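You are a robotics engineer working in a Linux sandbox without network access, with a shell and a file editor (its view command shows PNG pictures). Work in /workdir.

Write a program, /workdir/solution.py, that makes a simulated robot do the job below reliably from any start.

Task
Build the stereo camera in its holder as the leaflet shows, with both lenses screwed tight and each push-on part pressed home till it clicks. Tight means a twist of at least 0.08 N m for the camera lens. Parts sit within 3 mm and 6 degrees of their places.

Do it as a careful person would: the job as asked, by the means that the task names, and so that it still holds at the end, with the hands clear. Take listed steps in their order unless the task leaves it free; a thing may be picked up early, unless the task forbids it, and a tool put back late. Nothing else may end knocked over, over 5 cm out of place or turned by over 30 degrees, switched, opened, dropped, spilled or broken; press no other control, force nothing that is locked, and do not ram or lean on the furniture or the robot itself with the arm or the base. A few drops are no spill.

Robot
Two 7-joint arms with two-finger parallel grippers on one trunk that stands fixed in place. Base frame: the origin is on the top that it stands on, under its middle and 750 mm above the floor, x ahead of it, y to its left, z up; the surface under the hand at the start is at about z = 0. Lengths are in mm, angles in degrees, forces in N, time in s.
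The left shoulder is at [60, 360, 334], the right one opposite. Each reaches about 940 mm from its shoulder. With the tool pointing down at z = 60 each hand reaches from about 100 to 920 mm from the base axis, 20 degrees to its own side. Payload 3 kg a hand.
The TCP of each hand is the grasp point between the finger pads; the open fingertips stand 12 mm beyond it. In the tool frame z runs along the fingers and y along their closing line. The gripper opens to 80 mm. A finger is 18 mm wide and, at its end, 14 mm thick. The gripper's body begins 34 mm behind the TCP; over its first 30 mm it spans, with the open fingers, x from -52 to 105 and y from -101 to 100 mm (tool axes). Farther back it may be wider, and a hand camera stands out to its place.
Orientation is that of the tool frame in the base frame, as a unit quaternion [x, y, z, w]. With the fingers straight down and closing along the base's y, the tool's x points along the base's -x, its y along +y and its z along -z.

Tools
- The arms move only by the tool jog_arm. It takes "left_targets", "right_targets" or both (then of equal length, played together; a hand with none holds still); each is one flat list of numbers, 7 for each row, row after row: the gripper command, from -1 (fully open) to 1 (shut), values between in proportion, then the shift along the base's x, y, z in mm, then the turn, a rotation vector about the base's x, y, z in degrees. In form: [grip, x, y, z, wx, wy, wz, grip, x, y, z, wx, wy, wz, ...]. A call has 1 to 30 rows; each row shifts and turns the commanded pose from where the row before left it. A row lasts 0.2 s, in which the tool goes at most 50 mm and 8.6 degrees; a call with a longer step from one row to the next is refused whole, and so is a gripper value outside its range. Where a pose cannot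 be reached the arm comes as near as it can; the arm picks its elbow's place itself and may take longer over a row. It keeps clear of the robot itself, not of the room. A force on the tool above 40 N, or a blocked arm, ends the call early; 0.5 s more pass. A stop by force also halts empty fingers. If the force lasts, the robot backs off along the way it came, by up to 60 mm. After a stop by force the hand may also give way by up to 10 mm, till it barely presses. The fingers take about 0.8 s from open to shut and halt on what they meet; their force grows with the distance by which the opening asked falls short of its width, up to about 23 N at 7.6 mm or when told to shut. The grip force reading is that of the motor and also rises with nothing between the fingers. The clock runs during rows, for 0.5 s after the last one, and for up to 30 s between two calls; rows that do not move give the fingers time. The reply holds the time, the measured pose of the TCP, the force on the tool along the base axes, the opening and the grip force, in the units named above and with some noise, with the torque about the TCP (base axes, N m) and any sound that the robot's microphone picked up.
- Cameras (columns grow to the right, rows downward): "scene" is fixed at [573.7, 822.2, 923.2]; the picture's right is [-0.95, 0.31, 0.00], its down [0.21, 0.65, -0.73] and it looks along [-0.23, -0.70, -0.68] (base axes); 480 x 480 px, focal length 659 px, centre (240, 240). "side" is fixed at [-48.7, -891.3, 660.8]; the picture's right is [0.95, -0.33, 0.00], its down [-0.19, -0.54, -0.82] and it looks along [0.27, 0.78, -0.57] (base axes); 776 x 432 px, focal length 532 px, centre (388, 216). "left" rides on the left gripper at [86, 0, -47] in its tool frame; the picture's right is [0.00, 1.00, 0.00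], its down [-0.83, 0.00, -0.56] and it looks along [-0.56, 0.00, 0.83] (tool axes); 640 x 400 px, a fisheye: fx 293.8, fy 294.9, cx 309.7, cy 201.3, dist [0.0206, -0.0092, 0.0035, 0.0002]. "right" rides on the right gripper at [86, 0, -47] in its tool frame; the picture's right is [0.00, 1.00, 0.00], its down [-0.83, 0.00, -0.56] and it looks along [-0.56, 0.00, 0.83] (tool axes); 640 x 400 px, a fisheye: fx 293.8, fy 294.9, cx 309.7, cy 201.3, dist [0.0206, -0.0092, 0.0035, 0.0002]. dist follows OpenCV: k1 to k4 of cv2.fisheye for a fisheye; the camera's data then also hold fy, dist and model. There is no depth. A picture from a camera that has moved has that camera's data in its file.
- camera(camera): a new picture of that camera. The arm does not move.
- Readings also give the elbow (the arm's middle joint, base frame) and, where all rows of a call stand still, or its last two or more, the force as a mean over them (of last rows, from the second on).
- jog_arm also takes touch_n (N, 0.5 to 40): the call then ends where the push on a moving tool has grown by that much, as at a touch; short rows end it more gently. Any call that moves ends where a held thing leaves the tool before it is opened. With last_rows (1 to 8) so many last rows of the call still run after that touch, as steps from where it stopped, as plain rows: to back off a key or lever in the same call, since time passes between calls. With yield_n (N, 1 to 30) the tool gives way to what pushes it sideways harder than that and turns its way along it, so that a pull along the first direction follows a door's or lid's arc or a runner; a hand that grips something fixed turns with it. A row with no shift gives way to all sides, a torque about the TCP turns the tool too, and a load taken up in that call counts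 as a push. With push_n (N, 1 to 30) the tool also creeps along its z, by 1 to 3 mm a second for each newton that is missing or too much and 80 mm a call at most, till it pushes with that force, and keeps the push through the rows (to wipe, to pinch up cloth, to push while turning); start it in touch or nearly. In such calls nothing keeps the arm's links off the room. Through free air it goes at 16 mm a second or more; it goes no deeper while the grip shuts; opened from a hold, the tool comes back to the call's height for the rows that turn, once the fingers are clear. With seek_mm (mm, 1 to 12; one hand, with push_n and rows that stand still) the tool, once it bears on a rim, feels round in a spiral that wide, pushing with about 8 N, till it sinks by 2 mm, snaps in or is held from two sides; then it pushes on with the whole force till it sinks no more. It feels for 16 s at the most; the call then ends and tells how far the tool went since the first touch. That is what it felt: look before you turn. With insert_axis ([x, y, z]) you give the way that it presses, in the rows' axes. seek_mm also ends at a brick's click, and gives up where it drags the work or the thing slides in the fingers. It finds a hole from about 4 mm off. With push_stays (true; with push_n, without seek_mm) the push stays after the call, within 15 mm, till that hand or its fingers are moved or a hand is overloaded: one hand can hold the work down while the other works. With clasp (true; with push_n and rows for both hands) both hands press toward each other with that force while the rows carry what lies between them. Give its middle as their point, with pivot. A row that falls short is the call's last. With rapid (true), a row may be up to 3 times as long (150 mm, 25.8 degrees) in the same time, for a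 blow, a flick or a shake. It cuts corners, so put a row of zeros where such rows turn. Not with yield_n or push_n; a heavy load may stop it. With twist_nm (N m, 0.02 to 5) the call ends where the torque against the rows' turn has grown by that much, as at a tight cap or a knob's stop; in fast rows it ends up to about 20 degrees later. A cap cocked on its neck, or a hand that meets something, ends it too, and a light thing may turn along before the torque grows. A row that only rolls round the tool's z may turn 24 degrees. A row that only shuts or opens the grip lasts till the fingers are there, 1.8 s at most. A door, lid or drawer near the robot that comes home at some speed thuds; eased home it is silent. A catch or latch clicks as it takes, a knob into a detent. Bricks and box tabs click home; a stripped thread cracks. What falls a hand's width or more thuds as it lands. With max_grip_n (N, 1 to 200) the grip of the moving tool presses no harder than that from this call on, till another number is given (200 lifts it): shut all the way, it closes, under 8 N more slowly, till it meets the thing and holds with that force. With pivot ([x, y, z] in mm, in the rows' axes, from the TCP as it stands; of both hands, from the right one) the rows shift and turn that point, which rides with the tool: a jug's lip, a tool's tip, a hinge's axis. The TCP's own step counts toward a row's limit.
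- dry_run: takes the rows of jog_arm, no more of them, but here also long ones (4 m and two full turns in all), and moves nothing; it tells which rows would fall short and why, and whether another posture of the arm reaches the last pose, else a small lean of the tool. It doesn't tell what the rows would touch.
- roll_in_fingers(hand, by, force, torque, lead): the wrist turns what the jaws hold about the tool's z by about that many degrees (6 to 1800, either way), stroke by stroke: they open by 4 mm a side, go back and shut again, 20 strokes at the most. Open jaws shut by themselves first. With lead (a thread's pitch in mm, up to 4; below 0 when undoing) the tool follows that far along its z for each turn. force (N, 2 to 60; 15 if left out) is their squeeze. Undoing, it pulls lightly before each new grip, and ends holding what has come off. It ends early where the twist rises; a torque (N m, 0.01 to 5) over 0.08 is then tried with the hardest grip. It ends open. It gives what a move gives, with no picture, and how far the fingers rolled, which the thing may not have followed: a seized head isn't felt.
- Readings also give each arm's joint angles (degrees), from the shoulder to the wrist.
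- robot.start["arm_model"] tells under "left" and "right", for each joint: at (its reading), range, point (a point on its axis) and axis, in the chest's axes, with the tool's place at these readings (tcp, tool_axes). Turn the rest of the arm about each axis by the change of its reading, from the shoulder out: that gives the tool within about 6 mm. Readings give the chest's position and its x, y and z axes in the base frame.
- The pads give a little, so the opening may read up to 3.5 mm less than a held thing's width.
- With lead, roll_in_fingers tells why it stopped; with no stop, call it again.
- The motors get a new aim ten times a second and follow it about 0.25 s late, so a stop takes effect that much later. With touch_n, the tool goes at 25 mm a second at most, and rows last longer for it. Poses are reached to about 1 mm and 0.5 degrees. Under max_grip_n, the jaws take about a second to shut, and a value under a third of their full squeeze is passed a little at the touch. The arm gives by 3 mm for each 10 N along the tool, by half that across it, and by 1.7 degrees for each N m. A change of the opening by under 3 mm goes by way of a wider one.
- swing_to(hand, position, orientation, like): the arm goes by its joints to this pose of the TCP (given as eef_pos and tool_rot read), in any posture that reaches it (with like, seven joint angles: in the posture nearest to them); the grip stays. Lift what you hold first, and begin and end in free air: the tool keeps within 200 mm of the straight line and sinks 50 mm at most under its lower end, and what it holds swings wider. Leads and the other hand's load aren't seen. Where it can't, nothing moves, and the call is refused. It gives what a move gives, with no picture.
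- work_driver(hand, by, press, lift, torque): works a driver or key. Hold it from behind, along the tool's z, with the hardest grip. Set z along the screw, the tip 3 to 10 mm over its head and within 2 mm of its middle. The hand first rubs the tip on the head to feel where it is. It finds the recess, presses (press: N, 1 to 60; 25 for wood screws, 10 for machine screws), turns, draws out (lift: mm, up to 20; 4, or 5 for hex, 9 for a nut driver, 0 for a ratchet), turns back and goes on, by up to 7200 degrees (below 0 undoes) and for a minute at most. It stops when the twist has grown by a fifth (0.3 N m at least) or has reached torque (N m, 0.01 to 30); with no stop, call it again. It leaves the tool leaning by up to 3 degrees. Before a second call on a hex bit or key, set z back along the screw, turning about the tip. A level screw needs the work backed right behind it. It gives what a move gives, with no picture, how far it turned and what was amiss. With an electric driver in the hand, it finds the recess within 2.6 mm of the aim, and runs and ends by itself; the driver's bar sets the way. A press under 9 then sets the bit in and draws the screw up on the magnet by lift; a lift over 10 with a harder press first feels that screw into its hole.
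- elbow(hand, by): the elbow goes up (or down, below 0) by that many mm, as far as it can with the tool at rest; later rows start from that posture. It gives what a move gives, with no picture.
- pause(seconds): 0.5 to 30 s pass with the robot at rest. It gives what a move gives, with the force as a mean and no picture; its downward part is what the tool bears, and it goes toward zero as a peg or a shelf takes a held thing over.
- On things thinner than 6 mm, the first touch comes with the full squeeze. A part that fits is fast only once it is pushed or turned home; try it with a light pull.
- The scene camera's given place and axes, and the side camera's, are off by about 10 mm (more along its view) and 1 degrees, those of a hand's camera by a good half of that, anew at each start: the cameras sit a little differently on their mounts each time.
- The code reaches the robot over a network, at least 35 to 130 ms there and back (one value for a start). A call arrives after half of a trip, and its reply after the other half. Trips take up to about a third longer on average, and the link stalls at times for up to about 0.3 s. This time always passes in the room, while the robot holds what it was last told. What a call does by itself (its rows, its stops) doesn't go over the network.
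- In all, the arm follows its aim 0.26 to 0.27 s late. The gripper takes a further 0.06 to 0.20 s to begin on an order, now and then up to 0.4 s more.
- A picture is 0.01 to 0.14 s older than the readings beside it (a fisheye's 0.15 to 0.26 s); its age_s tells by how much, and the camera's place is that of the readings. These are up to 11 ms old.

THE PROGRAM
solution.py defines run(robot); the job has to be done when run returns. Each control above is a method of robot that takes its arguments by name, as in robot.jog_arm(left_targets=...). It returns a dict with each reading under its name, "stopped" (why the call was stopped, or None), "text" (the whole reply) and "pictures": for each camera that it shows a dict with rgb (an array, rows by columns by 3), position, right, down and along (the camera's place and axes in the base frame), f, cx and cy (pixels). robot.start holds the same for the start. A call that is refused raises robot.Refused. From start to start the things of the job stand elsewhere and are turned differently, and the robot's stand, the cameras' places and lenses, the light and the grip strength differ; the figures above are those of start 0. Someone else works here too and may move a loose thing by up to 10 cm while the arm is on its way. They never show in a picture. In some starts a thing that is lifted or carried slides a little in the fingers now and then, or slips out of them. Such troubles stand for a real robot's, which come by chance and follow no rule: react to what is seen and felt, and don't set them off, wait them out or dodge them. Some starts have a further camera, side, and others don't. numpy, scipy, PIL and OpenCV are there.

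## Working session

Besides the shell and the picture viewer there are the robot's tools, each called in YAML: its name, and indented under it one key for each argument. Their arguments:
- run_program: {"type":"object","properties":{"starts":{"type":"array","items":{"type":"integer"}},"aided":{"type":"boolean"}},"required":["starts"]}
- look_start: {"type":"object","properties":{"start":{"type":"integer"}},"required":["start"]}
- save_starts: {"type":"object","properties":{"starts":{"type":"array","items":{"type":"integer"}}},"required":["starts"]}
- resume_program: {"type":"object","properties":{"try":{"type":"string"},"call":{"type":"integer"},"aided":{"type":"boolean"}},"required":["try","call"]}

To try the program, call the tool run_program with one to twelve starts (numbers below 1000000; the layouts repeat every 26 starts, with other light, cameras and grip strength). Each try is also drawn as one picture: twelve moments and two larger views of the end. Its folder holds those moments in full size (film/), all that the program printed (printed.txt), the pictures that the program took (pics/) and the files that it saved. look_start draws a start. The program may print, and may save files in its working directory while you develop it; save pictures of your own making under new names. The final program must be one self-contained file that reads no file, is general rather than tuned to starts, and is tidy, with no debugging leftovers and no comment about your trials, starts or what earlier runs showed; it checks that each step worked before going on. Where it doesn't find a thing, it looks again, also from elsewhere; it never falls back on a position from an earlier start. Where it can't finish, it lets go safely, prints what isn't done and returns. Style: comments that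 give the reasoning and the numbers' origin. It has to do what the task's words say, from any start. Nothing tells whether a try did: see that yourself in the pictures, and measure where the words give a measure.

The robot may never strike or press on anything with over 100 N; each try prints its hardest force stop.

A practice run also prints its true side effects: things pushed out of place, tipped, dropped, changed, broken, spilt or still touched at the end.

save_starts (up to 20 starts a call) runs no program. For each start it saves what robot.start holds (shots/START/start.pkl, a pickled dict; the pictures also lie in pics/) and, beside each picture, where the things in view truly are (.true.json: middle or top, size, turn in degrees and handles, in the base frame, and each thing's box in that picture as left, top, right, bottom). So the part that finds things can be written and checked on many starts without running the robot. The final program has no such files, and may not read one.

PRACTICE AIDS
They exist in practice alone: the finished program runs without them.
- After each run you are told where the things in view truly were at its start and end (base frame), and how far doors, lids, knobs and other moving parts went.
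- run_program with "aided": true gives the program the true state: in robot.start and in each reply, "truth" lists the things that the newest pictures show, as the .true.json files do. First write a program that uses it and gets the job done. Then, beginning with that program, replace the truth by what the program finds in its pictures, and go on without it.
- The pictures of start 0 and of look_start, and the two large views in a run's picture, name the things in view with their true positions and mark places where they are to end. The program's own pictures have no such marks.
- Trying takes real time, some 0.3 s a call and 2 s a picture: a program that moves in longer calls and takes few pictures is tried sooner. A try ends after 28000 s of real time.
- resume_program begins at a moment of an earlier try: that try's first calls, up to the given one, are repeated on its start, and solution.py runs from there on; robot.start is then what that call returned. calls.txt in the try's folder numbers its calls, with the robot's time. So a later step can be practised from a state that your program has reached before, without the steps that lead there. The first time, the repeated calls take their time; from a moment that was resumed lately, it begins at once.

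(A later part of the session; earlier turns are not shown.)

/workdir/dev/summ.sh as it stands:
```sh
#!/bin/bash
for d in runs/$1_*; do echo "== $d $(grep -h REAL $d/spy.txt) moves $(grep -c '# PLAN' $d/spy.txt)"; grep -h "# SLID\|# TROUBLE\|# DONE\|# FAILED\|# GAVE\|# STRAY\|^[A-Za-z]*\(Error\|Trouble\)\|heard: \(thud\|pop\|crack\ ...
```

run_program:
  starts: [156,158,159,160,161,162,163,164,165,166,169,173]
  aided: true

```text
start 156: the program ran to its end; ended at 1211 s after 677 calls; force stops 0; side effects: none; picture: runs/030_start156/film.png
truly, at the start (base frame, mm): heat sink middle [93.0, 113.0, 7.0], turned -83.0 degrees; image sensor middle [318.0, 108.0, 6.0], turned -102.0 degrees; lens mount middle [416.0, 123.0, 9.0], turned -89.0 degrees; image sensor middle [342.0, 186.0, 6.0], turned -89.0 degrees; lens mount middle [434.0, 181.0, 9.0], turned -98.0 degrees; tracking marker middle [430.0, -411.0, 25.0], turned -97.0 degrees; tracking marker middle [426.0, -447.0, 25.0], turned -97.0 degrees; tracking marker middle [422.0, -483.0, 25.0], turned -97.0 degrees; tracking marker middle [418.0, -519.0, 25.0], turned -97.0 degrees; processor module middle [226.0, 110.0, 10.0], turned -108.0 degrees; pattern projector middle [142.0, 258.0, 17.0], turned -117.0 degrees; camera lens middle [444.0, -297.0, 29.0], turned -97.0 degrees; camera lens middle [437.0, -357.0, 29.0], turned -97.0 degrees; camera cover middle [411.0, -52.0, 22.0], turned -95.0 degrees; lens hood middle [300.0, -329.0, 15.0], turned -84.0 degrees; work lamp middle [327.0, -252.0, 9.0], turned -98.0 degrees
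truly, at the end (base frame, mm): heat sink middle [251.0, -109.0, 39.0], turned -112.0 degrees; image sensor middle [250.0, -184.0, 26.0], turned -90.0 degrees; lens mount middle [250.0, -184.0, 40.0], turned -89.0 degrees; image sensor middle [250.0, -35.0, 26.0], turned -90.0 degrees; lens mount middle [250.0, -35.0, 40.0], turned -89.0 degrees; tracking marker middle [234.0, -230.0, 65.0], turned -157.0 degrees; tracking marker middle [267.0, -230.0, 65.0], turned -21.0 degrees; tracking marker middle [233.0, 12.0, 65.0], turned -52.0 degrees; tracking marker middle [267.0, 11.0, 65.0], turned -37.0 degrees; processor module middle [250.0, -109.0, 30.0], turned -90.0 degrees; pattern projector middle [250.0, -109.0, 49.0], turned -102.0 degrees; camera lens middle [250.0, -184.0, 61.0], turned -141.0 degrees; camera lens middle [250.0, -35.0, 61.0], turned -66.0 degrees; camera cover middle [250.0, -109.0, 42.0], turned -90.0 degrees; lens hood middle [250.0, -184.0, 71.0], turned -85.0 degrees; work lamp middle [250.0, -141.0, 66.0], turned -157.0 degrees

start 158: the program ran to its end; ended at 1221 s after 651 calls; force stops 0; side effects: none; picture: runs/030_start158/film.png
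truly, at the start (base frame, mm): heat sink middle [283.0, 266.0, 7.0], turned -114.0 degrees; image sensor middle [212.0, 137.0, 6.0], turned -59.0 degrees; lens mount middle [377.0, 152.0, 9.0], turned -92.0 degrees; image sensor middle [283.0, 168.0, 6.0], turned -98.0 degrees; lens mount middle [353.0, 263.0, 9.0], turned -66.0 degrees; tracking marker middle [405.0, -383.0, 25.0], turned -94.0 degrees; tracking marker middle [403.0, -419.0, 25.0], turned -94.0 degrees; tracking marker middle [400.0, -455.0, 25.0], turned -94.0 degrees; tracking marker middle [397.0, -491.0, 25.0], turned -94.0 degrees; processor module middle [99.0, 100.0, 10.0], turned -60.0 degrees; pattern projector middle [160.0, 245.0, 17.0], turned -117.0 degrees; camera lens middle [414.0, -269.0, 29.0], turned -94.0 degrees; camera lens middle [409.0, -329.0, 29.0], turned -94.0 degrees; camera cover middle [353.0, -52.0, 22.0], turned -82.0 degrees; lens hood middle [270.0, -341.0, 15.0], turned -70.0 degrees; work lamp middle [346.0, -288.0, 9.0], turned -69.0 degrees
truly, at the end (base frame, mm): heat sink middle [250.0, -110.0, 39.0], turned -102.0 degrees; image sensor middle [250.0, -36.0, 26.0], turned -90.0 degrees; lens mount middle [250.0, -185.0, 40.0], turned -90.0 degrees; image sensor middle [250.0, -185.0, 26.0], turned -90.0 degrees; lens mount middle [250.0, -35.0, 40.0], turned -92.0 degrees; tracking marker middle [233.0, -232.0, 65.0], turned -138.0 degrees; tracking marker middle [266.0, 11.0, 65.0], turned -34.0 degrees; tracking marker middle [233.0, 11.0, 65.0], turned 71.0 degrees; tracking marker middle [268.0, -231.0, 65.0], turned 86.0 degrees; processor module middle [250.0, -110.0, 30.0], turned -90.0 degrees; pattern projector middle [250.0, -110.0, 49.0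], turned -102.0 degrees; camera lens middle [250.0, -185.0, 61.0], turned -110.0 degrees; camera lens middle [250.0, -35.0, 61.0], turned -66.0 degrees; camera cover middle [250.0, -110.0, 42.0], turned -90.0 degrees; lens hood middle [250.0, -185.0, 71.0], turned -100.0 degrees; work lamp middle [250.0, -142.0, 65.0], turned -98.0 degrees

start 159: the program ran to its end; ended at 1204 s after 640 calls; force stops 0; side effects: none; picture: runs/030_start159/film.png
truly, at the start (base frame, mm): heat sink middle [140.0, 227.0, 7.0], turned -69.0 degrees; image sensor middle [251.0, 126.0, 6.0], turned -114.0 degrees; lens mount middle [365.0, 120.0, 9.0], turned -68.0 degrees; image sensor middle [279.0, 252.0, 6.0], turned -83.0 degrees; lens mount middle [359.0, 219.0, 9.0], turned -118.0 degrees; tracking marker middle [439.0, -335.0, 25.0], turned -90.0 degrees; tracking marker middle [439.0, -371.0, 25.0], turned -90.0 degrees; tracking marker middle [439.0, -407.0, 25.0], turned -90.0 degrees; tracking marker middle [439.0, -443.0, 25.0], turned -90.0 degrees; processor module middle [127.0, 134.0, 10.0], turned -64.0 degrees; pattern projector middle [240.0, 197.0, 17.0], turned -56.0 degrees; camera lens middle [440.0, -220.0, 29.0], turned -90.0 degrees; camera lens middle [440.0, -280.0, 29.0], turned -90.0 degrees; camera cover middle [363.0, -91.0, 22.0], turned -92.0 degrees; lens hood middle [346.0, -293.0, 15.0], turned -68.0 degrees; work lamp middle [112.0, -242.0, 9.0], turned -69.0 degrees
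truly, at the end (base frame, mm): heat sink middle [251.0, -110.0, 39.0], turned -71.0 degrees; image sensor middle [251.0, -185.0, 26.0], turned -90.0 degrees; lens mount middle [250.0, -35.0, 40.0], turned -91.0 degrees; image sensor middle [250.0, -34.0, 26.0], turned -89.0 degrees; lens mount middle [250.0, -184.0, 40.0], turned -90.0 degrees; tracking marker middle [233.0, -231.0, 65.0], turned -150.0 degrees; tracking marker middle [268.0, -230.0, 65.0], turned 105.0 degrees; tracking marker middle [268.0, 11.0, 65.0], turned -60.0 degrees; tracking marker middle [234.0, 11.0, 65.0], turned -31.0 degrees; processor module middle [250.0, -110.0, 30.0], turned -90.0 degrees; pattern projector middle [250.0, -110.0, 49.0], turned -72.0 degrees; camera lens middle [250.0, -184.0, 61.0], turned -135.0 degrees; camera lens middle [250.0, -35.0, 61.0], turned -61.0 degrees; camera cover middle [250.0, -110.0, 42.0], turned -90.0 degrees; lens hood middle [250.0, -185.0, 71.0], turned -84.0 degrees; work lamp middle [251.0, -78.0, 65.0], turned -91.0 degrees
Trouble: the image sensor is no longer where it was.

start 160: the program ran to its end; ended at 926 s after 400 calls; force stops 0; side effects: none; picture: runs/030_start160/film.png
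truly, at the start (base frame, mm): heat sink middle [54.0, 102.0, 7.0], turned -93.0 degrees; image sensor middle [258.0, 58.0, 6.0], turned -95.0 degrees; lens mount middle [373.0, 105.0, 9.0], turned -96.0 degrees; image sensor middle [123.0, 172.0, 6.0], turned -120.0 degrees; lens mount middle [347.0, 192.0, 9.0], turned -105.0 degrees; tracking marker middle [324.0, -464.0, 25.0], turned -95.0 degrees; tracking marker middle [321.0, -500.0, 25.0], turned -95.0 degrees; tracking marker middle [318.0, -535.0, 25.0], turned -95.0 degrees; tracking marker middle [314.0, -571.0, 25.0], turned -95.0 degrees; processor module middle [137.0, 82.0, 10.0], turned -111.0 degrees; pattern projector middle [33.0, 211.0, 17.0], turned -66.0 degrees; camera lens middle [334.0, -349.0, 29.0], turned -95.0 degrees; camera lens middle [329.0, -409.0, 29.0], turned -95.0 degrees; camera cover middle [340.0, -129.0, 22.0], turned -75.0 degrees; lens hood middle [237.0, -391.0, 15.0], turned -86.0 degrees; work lamp middle [156.0, -432.0, 9.0], turned -108.0 degrees
truly, at the end (base frame, mm): heat sink middle [199.0, -160.0, 39.0], turned -91.0 degrees; image sensor middle [258.0, 58.0, 6.0], turned -95.0 degrees; lens mount middle [373.0, 105.0, 9.0], turned -96.0 degrees; image sensor middle [123.0, 172.0, 6.0], turned -120.0 degrees; lens mount middle [347.0, 192.0, 9.0], turned -105.0 degrees; tracking marker middle [324.0, -464.0, 25.0], turned -95.0 degrees; tracking marker middle [321.0, -500.0, 25.0], turned -95.0 degrees; tracking marker middle [318.0, -535.0, 25.0], turned -95.0 degrees; tracking marker middle [314.0, -571.0, 25.0], turned -95.0 degrees; processor module middle [200.0, -160.0, 30.0], turned -90.0 degrees; pattern projector middle [200.0, -160.0, 49.0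], turned -54.0 degrees; camera lens middle [334.0, -349.0, 29.0], turned -95.0 degrees; camera lens middle [329.0, -409.0, 29.0], turned -95.0 degrees; camera cover middle [340.0, -129.0, 22.0], turned -75.0 degrees; lens hood middle [237.0, -391.0, 15.0], turned -86.0 degrees; work lamp middle [156.0, -432.0, 9.0], turned -108.0 degrees
Trouble: the right arm doesn't reach where it has to go.
Trouble: the heat sink doesn't look seated.
Trouble: stray.
Trouble: stray.
Trouble: stray.
Trouble: stray.
Trouble: stray.
Trouble: stray.
Trouble: stray.
Trouble: stray.
Trouble: stray.
Trouble: stray.
Trouble: stray.
Not done: heat sink (0 of 1 fitted).
Not done: image sensor (0 of 2 fitted).
Not done: lens mount (0 of 2 fitted).
Not done: camera lens (0 of 2 fitted).
Not done: camera cover (0 of 1 fitted).
Not done: work lamp (0 of 2 fitted).
Not done: lens hood (0 of 2 fitted).
Not done: tracking marker (0 of 4 fitted).

start 161: the program ran to its end; ended at 1336 s after 707 calls; force stops 0; side effects: none; picture: runs/030_start161/film.png
truly, at the start (base frame, mm): heat sink middle [149.0, 206.0, 7.0], turned -113.0 degrees; image sensor middle [309.0, 119.0, 6.0], turned -101.0 degrees; lens mount middle [402.0, 142.0, 9.0], turned -113.0 degrees; image sensor middle [258.0, 228.0, 6.0], turned -111.0 degrees; lens mount middle [353.0, 217.0, 9.0], turned -97.0 degrees; tracking marker middle [381.0, -450.0, 25.0], turned -85.0 degrees; tracking marker middle [384.0, -486.0, 25.0], turned -85.0 degrees; tracking marker middle [388.0, -521.0, 25.0], turned -85.0 degrees; tracking marker middle [391.0, -557.0, 25.0], turned -85.0 degrees; processor module middle [170.0, 84.0, 10.0], turned -125.0 degrees; pattern projector middle [194.0, 298.0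, 17.0], turned -98.0 degrees; camera lens middle [371.0, -335.0, 29.0], turned -85.0 degrees; camera lens middle [376.0, -395.0, 29.0], turned -85.0 degrees; camera cover middle [415.0, -51.0, 22.0], turned -79.0 degrees; lens hood middle [292.0, -336.0, 15.0], turned -110.0 degrees; work lamp middle [134.0, -260.0, 9.0], turned -113.0 degrees
truly, at the end (base frame, mm): heat sink middle [250.0, -110.0, 39.0], turned -98.0 degrees; image sensor middle [251.0, -185.0, 26.0], turned -90.0 degrees; lens mount middle [251.0, -36.0, 40.0], turned -90.0 degrees; image sensor middle [251.0, -35.0, 26.0], turned -90.0 degrees; lens mount middle [250.0, -185.0, 40.0], turned -90.0 degrees; tracking marker middle [268.0, 11.0, 65.0], turned -40.0 degrees; tracking marker middle [234.0, 10.0, 65.0], turned 79.0 degrees; tracking marker middle [234.0, -231.0, 65.0], turned 34.0 degrees; tracking marker middle [268.0, -231.0, 65.0], turned 50.0 degrees; processor module middle [250.0, -110.0, 30.0], turned -90.0 degrees; pattern projector middle [250.0, -110.0, 49.0], turned -68.0 degrees; camera lens middle [250.0, -185.0, 61.0], turned -100.0 degrees; camera lens middle [251.0, -36.0, 61.0], turned 6.0 degrees; camera cover middle [250.0, -110.0, 42.0], turned -90.0 degrees; lens hood middle [250.0, -185.0, 71.0], turned -95.0 degrees; work lamp middle [250.0, -142.0, 65.0], turned -112.0 degrees
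Trouble: the image sensor is no longer where it was.

start 162: the program ran to its end; ended at 1291 s after 702 calls; force stops 0; side effects: none; picture: runs/030_start162/film.png
truly, at the start (base frame, mm): heat sink middle [232.0, 332.0, 7.0], turned -70.0 degrees; image sensor middle [294.0, 216.0, 6.0], turned -96.0 degrees; lens mount middle [358.0, 232.0, 9.0], turned -80.0 degrees; image sensor middle [296.0, 281.0, 6.0], turned -81.0 degrees; lens mount middle [351.0, 361.0, 9.0], turned -93.0 degrees; tracking marker middle [365.0, -308.0, 25.0], turned -91.0 degrees; tracking marker middle [364.0, -344.0, 25.0], turned -91.0 degrees; tracking marker middle [364.0, -380.0, 25.0], turned -91.0 degrees; tracking marker middle [363.0, -416.0, 25.0], turned -91.0 degrees; processor module middle [225.0, 213.0, 10.0], turned -110.0 degrees; pattern projector middle [238.0, 383.0, 17.0], turned -62.0 degrees; camera lens middle [367.0, -193.0, 29.0], turned -91.0 degrees; camera lens middle [366.0, -253.0, 29.0], turned -91.0 degrees; camera cover middle [353.0, 16.0, 22.0], turned -95.0 degrees; lens hood middle [265.0, -238.0, 15.0], turned -101.0 degrees; work lamp middle [165.0, -233.0, 9.0], turned -57.0 degrees
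truly, at the end (base frame, mm): heat sink middle [250.0, -9.0, 39.0], turned 171.0 degrees; image sensor middle [250.0, -85.0, 26.0], turned -90.0 degrees; lens mount middle [250.0, 65.0, 40.0], turned -91.0 degrees; image sensor middle [250.0, 66.0, 26.0], turned -89.0 degrees; lens mount middle [250.0, -85.0, 40.0], turned -90.0 degrees; tracking marker middle [234.0, -130.0, 65.0], turned -122.0 degrees; tracking marker middle [268.0, -131.0, 65.0], turned -61.0 degrees; tracking marker middle [266.0, 112.0, 65.0], turned -61.0 degrees; tracking marker middle [233.0, 112.0, 65.0], turned 89.0 degrees; processor module middle [250.0, -9.0, 30.0], turned -90.0 degrees; pattern projector middle [250.0, -9.0, 49.0], turned -78.0 degrees; camera lens middle [250.0, -85.0, 61.0], turned -91.0 degrees; camera lens middle [250.0, 65.0, 61.0], turned -93.0 degrees; camera cover middle [250.0, -9.0, 42.0], turned -90.0 degrees; lens hood middle [251.0, -84.0, 71.0], turned -86.0 degrees; work lamp middle [251.0, -42.0, 66.0], turned 33.0 degrees
Trouble: the lens hood doesn't click.

start 163: the program ran to its end; ended at 1289 s after 654 calls; force stops 0; side effects: none; picture: runs/030_start163/film.png
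truly, at the start (base frame, mm): heat sink middle [89.0, 213.0, 7.0], turned -82.0 degrees; image sensor middle [300.0, 213.0, 6.0], turned -106.0 degrees; lens mount middle [368.0, 235.0, 9.0], turned -62.0 degrees; image sensor middle [275.0, 352.0, 6.0], turned -91.0 degrees; lens mount middle [419.0, 338.0, 9.0], turned -62.0 degrees; tracking marker middle [370.0, -305.0, 25.0], turned -90.0 degrees; tracking marker middle [370.0, -341.0, 25.0], turned -90.0 degrees; tracking marker middle [370.0, -377.0, 25.0], turned -90.0 degrees; tracking marker middle [370.0, -413.0, 25.0], turned -90.0 degrees; processor module middle [85.0, 125.0, 10.0], turned -58.0 degrees; pattern projector middle [257.0, 404.0, 17.0], turned -95.0 degrees; camera lens middle [371.0, -190.0, 29.0], turned -90.0 degrees; camera lens middle [371.0, -250.0, 29.0], turned -90.0 degrees; camera cover middle [369.0, 34.0, 22.0], turned -91.0 degrees; lens hood middle [276.0, -257.0, 15.0], turned -107.0 degrees; work lamp middle [89.0, -147.0, 9.0], turned -72.0 degrees
truly, at the end (base frame, mm): heat sink middle [250.0, -10.0, 39.0], turned -52.0 degrees; image sensor middle [250.0, -85.0, 26.0], turned -90.0 degrees; lens mount middle [250.0, 66.0, 40.0], turned -90.0 degrees; tracking marker middle [370.0, -305.0, 25.0], turned -90.0 degrees; tracking marker middle [370.0, -341.0, 25.0], turned -90.0 degrees; tracking marker middle [370.0, -377.0, 25.0], turned -90.0 degrees; tracking marker middle [370.0, -413.0, 25.0], turned -90.0 degrees; processor module middle [250.0, -10.0, 30.0], turned -90.0 degrees; pattern projector middle [250.0, -10.0, 49.0], turned -124.0 degrees; camera lens middle [250.0, -84.0, 61.0], turned -91.0 degrees; camera lens middle [250.0, 66.0, 61.0],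 turned -90.0 degrees; camera cover middle [250.0, -10.0, 42.0], turned -90.0 degrees; lens hood middle [276.0, -257.0, 15.0], turned -107.0 degrees; work lamp middle [250.0, 22.0, 65.0], turned -134.0 degrees; lens hood middle [265.0, -341.0, 15.0], turned -61.0 degrees; work lamp middle [250.0, -42.0, 65.0], turned -121.0 degrees
Trouble: the part slipped out of the left hand.
Trouble: stray.
Trouble: stray.
Trouble: stray.
Trouble: stray.
Trouble: stray.
Trouble: stray.
Trouble: stray.
Trouble: stray.
Trouble: stray.
Trouble: stray.
Trouble: stray.
Trouble: stray.
Not done: lens hood (0 of 2 fitted).
Not done: tracking marker (0 of 4 fitted).

start 164: the program ran to its end; ended at 1225 s after 635 calls; force stops 0; side effects: none; picture: runs/030_start164/film.png
truly, at the start (base frame, mm): heat sink middle [158.0, 256.0, 7.0], turned -114.0 degrees; image sensor middle [323.0, 146.0, 6.0], turned -100.0 degrees; lens mount middle [439.0, 165.0, 9.0], turned -94.0 degrees; image sensor middle [333.0, 212.0, 6.0], turned -55.0 degrees; lens mount middle [369.0, 284.0, 9.0], turned -56.0 degrees; tracking marker middle [385.0, -395.0, 25.0], turned -84.0 degrees; tracking marker middle [389.0, -431.0, 25.0], turned -84.0 degrees; tracking marker middle [393.0, -467.0, 25.0], turned -84.0 degrees; tracking marker middle [397.0, -503.0, 25.0], turned -84.0 degrees; processor module middle [85.0, 134.0, 10.0], turned -82.0 degrees; pattern projector middle [77.0, 218.0, 17.0], turned -67.0 degrees; camera lens middle [372.0, -281.0, 29.0], turned -84.0 degrees; camera lens middle [379.0, -341.0, 29.0], turned -84.0 degrees; camera cover middle [418.0, -41.0, 22.0], turned -82.0 degrees; lens hood middle [268.0, -305.0, 15.0], turned -89.0 degrees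; work lamp middle [339.0, -161.0, 9.0], turned -103.0 degrees
truly, at the end (base frame, mm): heat sink middle [250.0, -60.0, 39.0], turned 92.0 degrees; image sensor middle [251.0, 15.0, 26.0], turned -89.0 degrees; lens mount middle [250.0, -135.0, 40.0], turned -89.0 degrees; image sensor middle [250.0, -135.0, 26.0], turned -90.0 degrees; lens mount middle [250.0, 15.0, 40.0], turned -89.0 degrees; tracking marker middle [234.0, -181.0, 65.0], turned -129.0 degrees; tracking marker middle [267.0, -181.0, 65.0], turned -54.0 degrees; tracking marker middle [233.0, 62.0, 65.0], turned 66.0 degrees; tracking marker middle [267.0, 61.0, 65.0], turned 36.0 degrees; pattern projector middle [250.0, -60.0, 49.0], turned -35.0 degrees; camera lens middle [250.0, -135.0, 61.0], turned -97.0 degrees; camera lens middle [250.0, 15.0, 61.0], turned 7.0 degrees; camera cover middle [250.0, -60.0, 42.0], turned -90.0 degrees; lens hood middle [250.0, -135.0, 71.0], turned -119.0 degrees; work lamp middle [250.0, -91.0, 66.0], turned -57.0 degrees; lens hood middle [250.0, 15.0, 71.0], turned -10.0 degrees
Trouble: the image sensor is no longer where it was.

start 165: the program ran to its end; ended at 828 s after 347 calls; force stops 0; side effects: none; picture: runs/030_start165/film.png
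truly, at the start (base frame, mm): heat sink middle [177.0, 240.0, 7.0], turned -113.0 degrees; image sensor middle [250.0, 115.0, 6.0], turned -87.0 degrees; lens mount middle [374.0, 118.0, 9.0], turned -104.0 degrees; image sensor middle [259.0, 261.0, 6.0], turned -70.0 degrees; lens mount middle [352.0, 185.0, 9.0], turned -91.0 degrees; tracking marker middle [441.0, -387.0, 25.0], turned -86.0 degrees; tracking marker middle [443.0, -423.0, 25.0], turned -86.0 degrees; tracking marker middle [446.0, -459.0, 25.0], turned -86.0 degrees; tracking marker middle [449.0, -495.0, 25.0], turned -86.0 degrees; processor module middle [119.0, 146.0, 10.0], turned -68.0 degrees; pattern projector middle [268.0, 172.0, 17.0], turned -78.0 degrees; camera lens middle [432.0, -273.0, 29.0], turned -86.0 degrees; camera lens middle [436.0, -333.0, 29.0], turned -86.0 degrees; camera cover middle [388.0, -62.0, 22.0], turned -86.0 degrees; lens hood middle [347.0, -252.0, 15.0], turned -98.0 degrees; work lamp middle [177.0, -291.0, 9.0], turned -80.0 degrees
truly, at the end (base frame, mm): heat sink middle [250.0, -109.0, 39.0], turned -118.0 degrees; image sensor middle [256.0, 104.0, 6.0], turned -88.0 degrees; lens mount middle [374.0, 118.0, 9.0], turned -104.0 degrees; image sensor middle [259.0, 261.0, 6.0], turned -70.0 degrees; lens mount middle [352.0, 185.0, 9.0], turned -91.0 degrees; tracking marker middle [441.0, -387.0, 25.0], turned -86.0 degrees; tracking marker middle [443.0, -423.0, 25.0], turned -86.0 degrees; tracking marker middle [446.0, -459.0, 25.0], turned -86.0 degrees; tracking marker middle [449.0, -495.0, 25.0], turned -86.0 degrees; processor module middle [250.0, -109.0, 30.0], turned -90.0 degrees; pattern projector middle [250.0, -109.0,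 49.0], turned -93.0 degrees; camera lens middle [432.0, -273.0, 29.0], turned -86.0 degrees; camera lens middle [436.0, -333.0, 29.0], turned -86.0 degrees; camera cover middle [388.0, -62.0, 22.0], turned -86.0 degrees; lens hood middle [347.0, -252.0, 15.0], turned -98.0 degrees; work lamp middle [177.0, -291.0, 9.0], turned -80.0 degrees
Trouble: the part slipped out of the left hand.
Trouble: stray.
Trouble: stray.
Trouble: stray.
Trouble: stray.
Trouble: stray.
Trouble: stray.
Trouble: stray.
Trouble: stray.
Trouble: stray.
Trouble: stray.
Trouble: stray.
Trouble: stray.
Not done: image sensor (0 of 2 fitted).
Not done: lens mount (0 of 2 fitted).
Not done: camera lens (0 of 2 fitted).
Not done: camera cover (0 of 1 fitted).
Not done: work lamp (0 of 2 fitted).
Not done: lens hood (0 of 2 fitted).
Not done: tracking marker (0 of 4 fitted).

start 166: the program ran to its end; ended at 1182 s after 607 calls; force stops 0; side effects: none; picture: runs/030_start166/film.png
truly, at the start (base frame, mm): heat sink middle [176.0, 525.0, 7.0], turned -103.0 degrees; image sensor middle [296.0, 443.0, 6.0], turned -110.0 degrees; lens mount middle [365.0, 434.0, 9.0], turned -79.0 degrees; image sensor middle [249.0, 517.0, 6.0], turned -114.0 degrees; lens mount middle [349.0, 527.0, 9.0], turned -83.0 degrees; tracking marker middle [354.0, -144.0, 25.0], turned -92.0 degrees; tracking marker middle [353.0, -180.0, 25.0], turned -92.0 degrees; tracking marker middle [352.0, -216.0, 25.0], turned -92.0 degrees; tracking marker middle [351.0, -252.0, 25.0], turned -92.0 degrees; processor module middle [171.0, 424.0, 10.0], turned -119.0 degrees; pattern projector middle [222.0, 624.0, 17.0], turned -59.0 degrees; camera lens middle [358.0, -29.0, 29.0],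 turned -92.0 degrees; camera lens middle [356.0, -89.0, 29.0], turned -92.0 degrees; camera cover middle [359.0, 250.0, 22.0], turned -88.0 degrees; lens hood middle [275.0, -30.0, 15.0], turned -103.0 degrees; work lamp middle [73.0, -43.0, 9.0], turned -129.0 degrees
truly, at the end (base frame, mm): heat sink middle [251.0, 191.0, 39.0], turned 167.0 degrees; image sensor middle [250.0, 116.0, 26.0], turned -90.0 degrees; lens mount middle [250.0, 115.0, 40.0], turned -90.0 degrees; image sensor middle [250.0, 266.0, 26.0], turned -90.0 degrees; lens mount middle [250.0, 266.0, 40.0], turned -89.0 degrees; tracking marker middle [233.0, 312.0, 65.0], turned -77.0 degrees; tracking marker middle [268.0, 312.0, 65.0], turned -122.0 degrees; tracking marker middle [268.0, 70.0, 65.0], turned -77.0 degrees; tracking marker middle [233.0, 70.0, 65.0], turned -122.0 degrees; processor module middle [250.0, 191.0, 30.0], turned -90.0 degrees; pattern projector middle [250.0, 191.0, 49.0], turned -164.0 degrees; camera lens middle [250.0, 115.0, 61.0], turned -61.0 degrees; camera lens middle [250.0, 266.0, 61.0], turned -30.0 degrees; camera cover middle [250.0, 191.0, 42.0], turned -90.0 degrees; lens hood middle [250.0, 266.0, 71.0], turned -59.0 degrees; work lamp middle [250.0, 223.0, 65.0], turned -147.0 degrees

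start 169: the program ran to its end; ended at 989 s after 420 calls; force stops 0; side effects: none; picture: runs/030_start169/film.png
truly, at the start (base frame, mm): heat sink middle [68.0, 192.0, 7.0], turned -112.0 degrees; image sensor middle [253.0, 88.0, 6.0], turned -74.0 degrees; lens mount middle [335.0, 73.0, 9.0], turned -98.0 degrees; image sensor middle [225.0, 157.0, 6.0], turned -94.0 degrees; lens mount middle [301.0, 171.0, 9.0], turned -101.0 degrees; tracking marker middle [365.0, -477.0, 25.0], turned -103.0 degrees; tracking marker middle [357.0, -512.0, 25.0], turned -103.0 degrees; tracking marker middle [349.0, -547.0, 25.0], turned -103.0 degrees; tracking marker middle [341.0, -582.0, 25.0], turned -103.0 degrees; processor module middle [133.0, 85.0, 10.0], turned -59.0 degrees; pattern projector middle [147.0, 231.0, 17.0], turned -89.0 degrees; camera lens middle [392.0, -365.0, 29.0], turned -103.0 degrees; camera lens middle [378.0, -423.0, 29.0], turned -103.0 degrees; camera cover middle [298.0, -103.0, 22.0], turned -91.0 degrees; lens hood middle [226.0, -397.0, 15.0], turned -63.0 degrees; work lamp middle [282.0, -313.0, 9.0], turned -79.0 degrees
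truly, at the end (base frame, mm): heat sink middle [199.0, -161.0, 39.0], turned -98.0 degrees; image sensor middle [199.0, -86.0, 26.0], turned -90.0 degrees; lens mount middle [335.0, 73.0, 9.0], turned -98.0 degrees; image sensor middle [200.0, -235.0, 26.0], turned -90.0 degrees; lens mount middle [305.0, 157.0, 9.0], turned -99.0 degrees; tracking marker middle [365.0, -477.0, 25.0], turned -103.0 degrees; tracking marker middle [357.0, -512.0, 25.0], turned -103.0 degrees; tracking marker middle [349.0, -547.0, 25.0], turned -103.0 degrees; tracking marker middle [341.0, -582.0, 25.0], turned -103.0 degrees; processor module middle [200.0, -160.0, 30.0], turned -90.0 degrees; pattern projector middle [200.0, -160.0, 49.0], turned -29.0 degrees; camera lens middle [392.0, -365.0, 29.0], turned -103.0 degrees; camera lens middle [378.0, -423.0, 29.0], turned -103.0 degrees; camera cover middle [298.0, -103.0, 22.0], turned -91.0 degrees; lens hood middle [226.0, -397.0, 15.0], turned -63.0 degrees; work lamp middle [282.0, -313.0, 9.0], turned -79.0 degrees
Trouble: the part slipped out of the left hand.
Trouble: stray.
Trouble: stray.
Trouble: stray.
Trouble: stray.
Trouble: stray.
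Trouble: stray.
Trouble: stray.
Trouble: stray.
Trouble: stray.
Trouble: stray.
Trouble: stray.
Trouble: stray.
Not done: lens mount (0 of 2 fitted).
Not done: camera lens (0 of 2 fitted).
Not done: camera cover (0 of 1 fitted).
Not done: work lamp (0 of 2 fitted).
Not done: lens hood (0 of 2 fitted).
Not done: tracking marker (0 of 4 fitted).

start 173: the program ran to its end; ended at 1021 s after 497 calls; force stops 0; side effects: stereo lamp0 on the floor; picture: runs/030_start173/film.png
truly, at the start (base frame, mm): heat sink middle [51.0, 185.0, 7.0], turned -98.0 degrees; image sensor middle [135.0, 123.0, 6.0], turned -120.0 degrees; lens mount middle [368.0, 91.0, 9.0], turned -86.0 degrees; image sensor middle [209.0, 81.0, 6.0], turned -109.0 degrees; lens mount middle [313.0, 162.0, 9.0], turned -101.0 degrees; tracking marker middle [356.0, -472.0, 25.0], turned -107.0 degrees; tracking marker middle [345.0, -506.0, 25.0], turned -107.0 degrees; tracking marker middle [334.0, -540.0, 25.0], turned -107.0 degrees; tracking marker middle [323.0, -575.0, 25.0], turned -107.0 degrees; processor module middle [91.0, -11.0, 10.0], turned -70.0 degrees; pattern projector middle [189.0, 158.0, 17.0], turned -71.0 degrees; camera lens middle [390.0, -362.0, 29.0], turned -107.0 degrees; camera lens middle [372.0, -419.0, 29.0], turned -107.0 degrees; camera cover middle [306.0, -95.0, 22.0], turned -89.0 degrees; lens hood middle [254.0, -400.0, 15.0], turned -100.0 degrees; work lamp middle [173.0, -358.0, 9.0], turned -88.0 degrees
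truly, at the end (base frame, mm): heat sink middle [199.0, -159.0, 39.0], turned -99.0 degrees; image sensor middle [201.0, -234.0, 26.0], turned -90.0 degrees; lens mount middle [199.0, -84.0, 40.0], turned -90.0 degrees; image sensor middle [199.0, -84.0, 26.0], turned -90.0 degrees; lens mount middle [200.0, -234.0, 40.0], turned -90.0 degrees; tracking marker middle [356.0, -472.0, 25.0], turned -107.0 degrees; tracking marker middle [345.0, -506.0, 25.0], turned -107.0 degrees; tracking marker middle [334.0, -540.0, 25.0], turned -107.0 degrees; tracking marker middle [323.0, -575.0, 25.0], turned -107.0 degrees; processor module middle [200.0, -160.0, 30.0], turned -90.0 degrees; pattern projector middle [200.0, -160.0, 49.0], turned -55.0 degrees; camera lens middle [390.0, -362.0, 29.0], turned -107.0 degrees; camera lens middle [372.0, -419.0, 29.0], turned -107.0 degrees; camera cover middle [306.0, -95.0, 22.0], turned -89.0 degrees; lens hood middle [254.0, -400.0, 15.0], turned -100.0 degrees; work lamp middle [-105.0, -894.0, -741.0], turned 139.0 degrees
Trouble: the part slipped out of the right hand.
Trouble: stray.
Trouble: stray.
Trouble: stray.
Trouble: stray.
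Trouble: stray.
Trouble: stray.
Trouble: stray.
Trouble: stray.
Trouble: stray.
Trouble: stray.
Trouble: stray.
Trouble: stray.
Not done: camera lens (0 of 2 fitted).
Not done: camera cover (0 of 1 fitted).
Not done: work lamp (0 of 2 fitted).
Not done: lens hood (0 of 2 fitted).
Not done: tracking marker (0 of 4 fitted).
```

```bash
cd /workdir && dev/summ.sh 030 | grep -v "TROUBLE stray"; for s in 163 165 169 173; do echo "=== $s"; grep -B9 -A2 "left the tool" runs/030_start$s/spy.txt | cut -c1-235; done
```

```text
== runs/030_start156    # REAL 1455 cpu 105 moves 19
   # DONE
== runs/030_start158    # REAL 1422 cpu 100 moves 19
   # SLID [-8.52 -0.1  15.63]
   # SLID [-2.79  0.06  2.13]
   # SLID [-1.96  0.1  -0.13]
   # DONE
== runs/030_start159    # REAL 1480 cpu 117 moves 19
   # TROUBLE the image sensor is no longer where it was
   # DONE
== runs/030_start160    # REAL 1187 cpu 254 moves 4
   # SLID [ 2.2   0.04 -1.39]
   # TROUBLE the right arm doesn't reach where it has to go
   # TROUBLE the heat sink doesn't look seated
   # GAVE UP
   # FAILED
== runs/030_start161    # REAL 1599 cpu 133 moves 21
   # TROUBLE the image sensor is no longer where it was
   # DONE
== runs/030_start162    # REAL 1555 cpu 90 moves 19
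   # TROUBLE the lens hood doesn't click
   # DONE
== runs/030_start163    # REAL 1486 cpu 108 moves 13
   # SLID [0.21 0.   3.15]
   # SLID [-2.14  0.02  1.78]
   # TROUBLE the part slipped out of the left hand
   # GAVE UP
   # FAILED
== runs/030_start164    # REAL 1451 cpu 116 moves 19
   # TROUBLE the image sensor is no longer where it was
   # SLID [0.6  0.02 3.28]
   # SLID [ 1.88 -0.12 -2.88]
   # DONE
== runs/030_start165    # REAL 1081 cpu 243 moves 4
   # TROUBLE the part slipped out of the left hand
   # GAVE UP
   # FAILED
== runs/030_start166    # REAL 1389 cpu 92 moves 19
   # DONE
== runs/030_start169    # REAL 1208 cpu 228 moves 6
   # TROUBLE the part slipped out of the left hand
   # GAVE UP
   # FAILED
== runs/030_start173    # REAL 1273 cpu 209 moves 9
269 jog r 30 g1.00  t437 [ 248.9 -355.9  186.1] yaw0 tip55 F [ 0.2 -0.3  0.6] w 0.1 q [-43 -13  45 157   6  87  -7] heard: thud | stopped in row 7 (right hand): the held thing left the tool; the commanded 
   # TROUBLE the part slipped out of the right hand
271 jog r 28 g1.00  t444 [  60.2 -681.5  600.3] yaw-90 tip0 F [-0.3  0.5 -0.1] w 0.1 q [-86 -36  -2 113  -2 104   2] heard: thud
   # GAVE UP
   # FAILED
=== 163
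434 jog l 8 g-0.45  t866 [ 289.7 -335.    65. ] yaw-75 tip0 F [-0.1  0.   0. ] w 57.6 q [ 49  58  32  77 -34  54  13] 
435 camera left
   # locate lens hood [ 290.29 -330.64] moved [-0.17  0.74] yaw 0.0 share 0.99
436 jog l 4 g-0.45 {'touch_n': 6} t867 [ 291.  -329.7   48.6] yaw-75 tip-0 F [0.6 0.5 0.2] w 57.6 q [ 48  59  31  79 -34  52  13] 
437 jog l 6 g-0.45 {'touch_n': 6} t869 [ 290.6 -331.9   22.3] yaw-75 tip-0 F [ 0.1  0.3 -1. ] w 57.6 q [ 50  62  30  76 -35  50  14] 
438 jog l 1 g1.00  t870 [ 290.5 -331.7   21.9] yaw-75 tip0 F [ 0.1  0.4 -0.4] w 41.5 q [ 50  62  30  76 -35  51  14] 
439 camera left
   # bias [-0.25  0.15  0.08] [-0.   -0.21  0.  ] share 0.92
440 dry left 12 every row is in reach
441 jog l 14 g1.00  t872 [ 281.4 -223.5   73.3] yaw-68 tip-0 F [0.8 0.5 0.1] w 0.0 q [ 38  41  33 109 -34  40  22] stopped in row 8 (left hand): the held thing left the tool; the commanded p
   # TROUBLE the part slipped out of the left hand
442 jog l 4 g1.00  t874 [ 281.2 -224.2  113.1] yaw-68 tip-0 F [ 0.  -0.2  0.2] w 0.0 q [ 35  37  36 109 -30  44  20] 
=== 165
126 camera left
   # locate image sensor [250.23 115.53] moved [0.21 0.64] yaw -86.3 share 1.00
127 jog l 5 g-0.35 {'touch_n': 6} t241 [250.  116.9  40.1] yaw4 tip15 F [ 0.7 -0.5  1.2] w 54.2 q [ 25  11  24 163  26  18  28] 
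128 jog l 5 g-0.35 {'touch_n': 6} t243 [251.3 115.7  17.7] yaw4 tip15 F [-0.9  1.2  0.4] w 54.2 q [ 26  17  23 162  24  13  28] 
129 jog l 1 g-0.35  t244 [250.1 115.1  16.5] yaw4 tip15 F [ 0.3 -0.7  0.2] w 54.2 q [ 25  17  24 162  26  12  27] 
130 jog l 1 g1.00  t245 [250.  115.1  16.5] yaw4 tip15 F [ 0.3 -0.1  0.4] w 37.1 q [ 25  17  24 162  26  12  27] 
131 camera left
   # bias [-0.68  0.32  0.45] [0.   0.07 0.  ] share 0.91
132 dry left 13 every row is in reach
133 jog l 15 g1.00  t247 [267.8  17.5  78.6] yaw2 tip15 F [ 0.4 -1.2 -0.1] w 0.0 q [ 32  12  24 150  16  29  43] stopped in row 7 (left hand): the held thing left the tool; the commanded p
   # TROUBLE the part slipped out of the left hand
134 jog l 4 g1.00  t249 [269.2  17.  117.7] yaw2 tip15 F [0.2 0.7 0.4] w 0.0 q [ 31   4  25 150  18  36  42] 
=== 169
185 jog l 25 g-0.35  t360 [301.5 172.4  62.3] yaw-10 tip15 F [0.1 0.6 0.3] w 54.6 q [ 21   5  15 163  12  26  15] 
186 camera left
   # locate lens mount [300.87 171.24] moved [0.29 0.38] yaw -100.8 share 0.96
187 jog l 5 g-0.35 {'touch_n': 6} t362 [300.6 170.4  42.7] yaw-11 tip15 F [-0.1 -0.1 -0.7] w 54.6 q [ 21  10  15 162  10  23  16] 
188 jog l 6 g-0.35 {'touch_n': 6} t364 [301.6 170.7  17.1] yaw-11 tip15 F [-0.4 -0.4 -1.3] w 54.6 q [ 22  16  13 161   8  17  16] 
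189 jog l 1 g1.00  t366 [301.5 170.8  17.1] yaw-11 tip15 F [-0.9  0.2 -0.1] w 37.1 q [ 22  16  13 161   8  17  16] 
190 camera left
   # bias [-0.14  0.35  0.14] [-0.   -0.56  0.  ] share 0.88
191 dry left 16 every row is in reach
192 jog l 19 g1.00  t368 [313.2  36.7  74. ] yaw-7 tip15 F [0.  0.1 0. ] w 0.0 q [ 30  14  19 146  10  33  33] stopped in row 7 (left hand): the held thing left the tool; the commanded p
   # TROUBLE the part slipped out of the left hand
193 jog l 4 g1.00  t370 [314.   38.  114.9] yaw-7 tip15 F [-1.3 -0.5 -0.3] w 0.0 q [ 29   7  20 147  12  39  31] 
=== 173
262 jog r 3 g0.25  t430 [ 181.5 -360.1   69.5] yaw0 tip55 F [0.4 0.5 0.4] w 29.9 q [-45  11  40 167  -9  61   7] 
263 camera right
   # locate work lamp [ 172.6  -358.39] moved [0.13 0.09] yaw -0.0 share 1.00
264 jog r 5 g0.25 {'touch_n': 6} t432 [ 178.9 -356.9   48.3] yaw0 tip55 F [ 0.6 -0.6 -0.8] w 29.9 q [-45  18  38 166 -16  57  13] 
265 jog r 5 g0.25 {'touch_n': 6} t434 [ 180.7 -357.5   24.4] yaw0 tip55 F [ 0.6  0.  -0.1] w 29.9 q [-42  25  32 164 -22  54  17] 
266 jog r 1 g1.00  t435 [ 180.7 -357.9   24.6] yaw0 tip55 F [ 0.1 -0.5 -0.3] w 19.9 q [-42  25  32 164 -22  54  17] 
267 camera right
   # bias [ 0.53  0.15 -0.36] [0.   0.13 0.  ] share 1.00
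268 dry right 23 every row is in reach
269 jog r 30 g1.00  t437 [ 248.9 -355.9  186.1] yaw0 tip55 F [ 0.2 -0.3  0.6] w 0.1 q [-43 -13  45 157   6  87  -7] heard: thud | stopped in row 7 (right hand): the held thing left the tool; the commanded 
   # TROUBLE the part slipped out of the right hand
270 jog r 4 g1.00  t438 [ 249.4 -354.7  225.4] yaw0 tip54 F [0.1 0.6 0.5] w 0.1 q [-41 -20  43 155   8  95 -10] 
```

```bash
cd /workdir && grep -B4 -A12 "SLID \[-8.52" runs/030_start158/spy.txt | cut -c1-220; echo ======; grep -B8 -A8 "TROUBLE the right arm" runs/030_start160/spy.txt | cut -c1-330;  grep -B12 "TROUBLE the heat" runs/030_start160/spy.txt | cut -c1-220; echo =====; grep -B24 -A3 "TROUBLE" runs/030_start162/spy.txt | cut -c1-220
```

```text
460 jog r 19 g1.00  t966 [250.2 -34.7 119.6] yaw60 tip30 F [ 0.7 -1.   0.7] w 39.7 q [ 24  12  35 139  -8  61   6] 
461 camera right
   # truth in hand [ 91.89 -75.78 100.71] tilt 0 yaw 5
   # load [-8.52 -0.1  15.63] [ 0.   -0.34  0.  ] share 0.97 unmoved 0.33
   # SLID [-8.52 -0.1  15.63]
   # refit camera cover [ 0.59  0.01  0.4  -0.03] share 0.94 [0.15 0.06 0.2  0.06]
462 jog r 2 g1.00  t968 [249.9 -34.8 130.6] yaw60 tip30 F [-0.1 -0.2 -0.6] w 39.7 q [ 24  11  35 139  -7  63   6] 
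463 jog r 1 g1.00  t969 [249.7 -34.8 133.1] yaw60 tip30 F [ 0.6  0.3 -0.3] w 39.7 q [ 24  10  36 139  -6  64   5] 
464 jog r 2 g1.00 {'touch_n': 5} t970 [249.9 -34.9 129.5] yaw60 tip30 F [-0.5  0.2 -0.4] w 39.7 q [ 24  11  35 139  -7  63   6] 
465 jog r 2 g1.00 {'touch_n': 5} t971 [250.9 -35.3 124.3] yaw60 tip30 F [-0.3  0.5  0.4] w 39.7 q [ 24  12  35 139  -8  62   6] 
466 jog r 5 g1.00 {'touch_n': 5} t972 [250.3 -35.7 110.2] yaw60 tip30 F [-0.2 -0.8  0. ] w 39.7 q [ 22  14  37 139 -10  60   8] 
467 jog r 5 g1.00 {'touch_n': 5} t974 [249.9 -34.9  96.9] yaw60 tip30 F [ 0.2 -0.1  0.9] w 39.7 q [ 22  17  36 138 -12  59   9] 
   # sunk gap 1.11 off [-0.21  0.09] stalls 0
468 jog r 6 g1.00 {'touch_n': 6} t975 [250.1 -34.6  95.5] yaw60 tip31 F [ 0.5 -0.9  0.6] w 39.7 q [ 22  17  36 138 -12  59   9] heard: snap | stopped in row 4 (right hand): the force on the tool changed by as much as 
   # clicks 1
469 jog r 1 g-0.30  t977 [250.1 -34.6  95.4] yaw60 tip31 F [-0.9 -0.1  0.1] w 51.8 q [ 22  17  36 138 -12  59   9] 
470 jog r 3 g-0.30  t978 [250.1 -35.8 141. ] yaw60 tip30 F [-0.3  0.3  0.2] w 51.8 q [ 21  10  39 139  -6  65   5] 
======
127 dry left 25 every row is in reach
128 dry left 25 every row is in reach
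129 dry right 21 every row is in reach
130 dry left 18 every row is in reach
   # PLAN heat sink [ 53.1  102.36] r y-75 t48 s0 h17 o16 c4.5 > r y-9 t48 s0 h17 o10 c2.9 [ 200.01 -159.93]
131 dry right 21 every row is in reach
132 jog r 30 g-0.20  t229 [254.   34.8 424.9] yaw-1 tip41 F [-0.6  0.2 -0.3] w 48.1 q [-30 -23  68 112  44 112  34] 
133 jog r 19 g-0.20  t232 [ 52.7 102.7 353.1] yaw15 tip48 F [ 0.5  0.1 -0.5] w 48.1 q [-18 -29  81 119  58 110  34] right hand out of reach, approached as far as the arm can: row 11 (row 11: the arm would meet the other arm; short by 8.0 mm and 0.0 degrees)
   # TROUBLE the right arm doesn't reach where it has to go
134 jog r 4 g-0.20  t233 [ 53.4 102.4 392.5] yaw15 tip48 F [ 0.3 -0.2 -0.7] w 48.1 q [-16 -28  76 116  57 113  37] 
135 jog r 30 g-0.20  t240 [ 378.2 -541.5  530.2] yaw-55 tip16 F [ 0.3 -0.2  0.2] w 48.1 q [-63 -25  22 111  13 108  13] 
136 jog r 12 g-0.20  t243 [  59.4 -678.4  599.4] yaw-90 tip0 F [ 0.  -0.1 -0.1] w 48.1 q [-82 -37  -4 113  -3 104   3] 
137 jog l 2 g0.30  t245 [366.8 453.1 599.2] yaw17 tip0 F [-0.3 -0.4 -0.9] w 28.3 q [ -6 -37  -6 113  -4 104   5] 
138 jog r 2 g-0.20  t246 [  59.7 -678.5  599.4] yaw-90 tip0 F [ 0.5 -0.1  0.7] w 48.1 q [-82 -37  -4 113  -3 104   3] 
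139 jog l 16 g0.90  t250 [328.5 470.2 309.7] yaw-0 tip34 F [ 0.2 -1.  -0.1] w 5.0 q [ -3 -23 -12 144 -12  92 -10] 
140 camera left
141 jog l 11 g0.90  t253 [441.1 280.4 310.5] yaw0 tip34 F [0.  0.2 0.6] w 5.0 q [  8  -5   1 125   5  93   8] 
182 jog r 2 g1.00 {'touch_n': 5} t332 [ 200.8 -158.5   91. ] yaw-165 tip-30 F [-0.6 -0.3 -0.4] w 30.4 q [  21   -4   27  166   24   46 -169] 
183 jog r 2 g1.00 {'touch_n': 5} t333 [ 200.6 -159.3   85.9] yaw-165 tip-30 F [ 0.4  1.3 -0.4] w 30.4 q [  21   -3   27  166   24   45 -169] 
184 jog r 5 g1.00 {'touch_n': 5} t334 [ 200.6 -159.3   83.5] yaw-165 tip-30 F [ 0.7 -1.6 -0.3] w 30.3 q [  21   -2   27  166   24   45 -169] stopped in row 3 (right hand): the force on the tool changed by as much as 
185 jog r 5 g1.00 {'touch_n': 5} t335 [ 200.6 -159.3   83.5] yaw-165 tip-30 F [1.1 0.3 0.3] w 30.3 q [  21   -2   27  166   24   45 -169] stopped in row 2 (right hand): the force on the tool changed by as much as 
186 jog r 5 g1.00 {'touch_n': 5} t336 [ 200.6 -159.3   83.5] yaw-165 tip-30 F [-0.2 -0.8  0.1] w 30.3 q [  21   -2   27  166   24   45 -169] stopped in row 2 (right hand): the force on the tool changed by as much as 
187 jog r 10 g1.00 {'push_n': 8, 'seek_mm': 4, 'insert_axis': [0, 0, -1]} t344 [ 198.4 -160.6   49.7] yaw-165 tip-30 F [0.2 0.1 1.5] w 30.3 q [  21    7   26  165   22   36 -168] the right tool went since the first touch
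   # sunk gap 0.30 off [-2.12 -1.67] stalls 2
   # clicks 0
188 jog r 1 g-0.05  t345 [ 198.4 -160.6   49.6] yaw-165 tip-30 F [-0.6 -0.2 -0.3] w 42.2 q [  21    7   26  165   22   36 -168] 
189 jog r 3 g-0.05  t346 [ 197.8 -160.6   94.7] yaw-165 tip-30 F [ 0.2 -0.2 -0.2] w 42.2 q [  21   -5   28  166   25   47 -169] 
190 camera right
   # SEATED heat sink gap 0.30 [ 0.72  0.02  0.84 -3.55 -0.49 -0.  ] share 0.57 [0.14 0.33 0.17 0.45 0.45 2.  ]
   # TROUBLE the heat sink doesn't look seated
=====
446 jog l 5 g-0.45 {'touch_n': 6} t917 [ 264.  -347.6   23.3] yaw-45 tip0 F [-0.2 -1.   0.9] w 58.3 q [ 55  62  27  74 -31  51  44] 
447 jog l 1 g-0.45  t918 [ 265.  -347.4   22. ] yaw-45 tip0 F [-0.6  0.1 -0.7] w 58.3 q [ 55  62  27  74 -31  51  43] 
448 jog l 1 g1.00  t919 [ 265.  -347.4   22.1] yaw-45 tip-0 F [ 0.6  0.2 -0.3] w 41.4 q [ 55  62  27  74 -31  51  43] 
449 camera left
   # bias [0.45 0.41 0.17] [-0.   -0.05 -0.  ] share 0.87
450 dry left 15 every row is in reach
451 jog l 19 g1.00  t924 [250.2  65.  119.2] yaw-60 tip0 F [-0.3 -0.4  0.5] w 40.8 q [ 12  -8  50 165  17  22 -14] 
452 camera left
   # truth in hand [-129.98  -75.2    41.04] tilt 0 yaw -72
   # load [ 0.21  0.01 -0.06] [0.   0.17 0.  ] share 0.92 unmoved 0.94
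   # refit camera cover [0.44 0.53 0.17 0.2 ] share 0.92 [0.08 0.07 0.16 0.04]
453 jog l 1 g1.00  t925 [250.1  64.  115.9] yaw-60 tip0 F [0.1 0.3 0.7] w 40.8 q [ 11  -7  51 165  16  21 -13] 
454 jog l 2 g1.00 {'touch_n': 5} t926 [250.6  63.9 111.2] yaw-60 tip0 F [-0.1  0.3 -0.5] w 40.8 q [  9  -6  51 165  13  19 -12] 
455 jog l 2 g1.00 {'touch_n': 5} t927 [250.9  65.8 108.8] yaw-60 tip0 F [ 0.2  0.  -0.2] w 40.8 q [  9  -5  52 165  12  19 -11] 
456 jog l 5 g1.00 {'touch_n': 5} t928 [251.5  63.9  92.8] yaw-60 tip-0 F [-0.3  0.1 -0.3] w 40.8 q [  5   1  52 165  -2  14  -1] 
457 jog l 5 g1.00 {'touch_n': 5} t930 [250.3  63.3  82.4] yaw-60 tip-0 F [-0.1  0.3  0.3] w 40.8 q [  6   5  48 164 -14  13   6] stopped in row 5 (left hand): the force on the tool changed by as much as w
458 jog l 3 g1.00 {'touch_n': 5} t931 [250.3  63.3  82.4] yaw-60 tip-0 F [ 0.6 -0.8 -0.2] w 40.8 q [  6   5  48 164 -14  13   7] stopped in row 2 (left hand): the force on the tool changed by as much as w
459 jog l 3 g1.00 {'touch_n': 5} t932 [250.4  63.3  82.3] yaw-60 tip0 F [-0.5  0.9  0.1] w 40.8 q [  6   5  47 164 -14  13   7] stopped in row 2 (left hand): the force on the tool changed by as much as w
460 jog l 10 g1.00 {'push_n': 8, 'seek_mm': 4, 'insert_axis': [0, 0, -1]} t940 [249.4  65.6  78.4] yaw-61 tip-2 F [ 3.6 -3.7  2.8] w 40.8 q [  8   6  43 165 -22   9  12] the left tool went since the first touch: [-1.2, 2
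   # sunk gap 0.30 off [-1.3   1.12] stalls 2
461 jog l 6 g1.00 {'touch_n': 6} t941 [249.2  65.5  78.6] yaw-61 tip-2 F [ 3.4 -2.9 -0.4] w 40.8 q [  8   6  43 165 -22   9  12] stopped in row 2 (left hand): the force on the tool changed by as much as w
462 jog l 6 g1.00 {'touch_n': 10} t942 [249.1  65.4  77.6] yaw-61 tip-2 F [ 2.3 -2.4 -0.5] w 40.8 q [  9   6  42 165 -24   9  14] stopped in row 3 (left hand): the force on the tool changed by as much as w
463 jog l 6 g1.00 {'touch_n': 14} t944 [249.2  65.3  77.6] yaw-61 tip-2 F [-1.  -0.4  3.6] w 40.8 q [  8   6  43 165 -22   9  12] stopped in row 4 (left hand): the force on the tool changed by as much as w
464 jog l 6 g1.00 {'touch_n': 20} t945 [249.2  65.5  77.5] yaw-61 tip-2 F [ 1.6 -2.1 -0.4] w 40.8 q [  8   6  42 165 -24   9  13] stopped in row 3 (left hand): the force on the tool changed by as much as w
   # TROUBLE the lens hood doesn't click
465 jog l 6 g1.00  t947 [248.5  66.9 117.5] yaw-61 tip-2 F [-0.7  0.8 -0.3] w 40.8 q [  7 -10  56 166  25  19 -21] 
466 jog l 4 g1.00  t948 [249.3  67.2 158.1] yaw-61 tip-2 F [0.  0.2 0.5] w 40.8 q [ 15 -21  50 165  32  31 -26] 
467 jog l 23 g1.00  t953 [363.5 454.7 598.5] yaw17 tip-0 F [-0.5  1.   0.1] w 40.8 q [-28 -37   6 114   4 104  -5] 
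```

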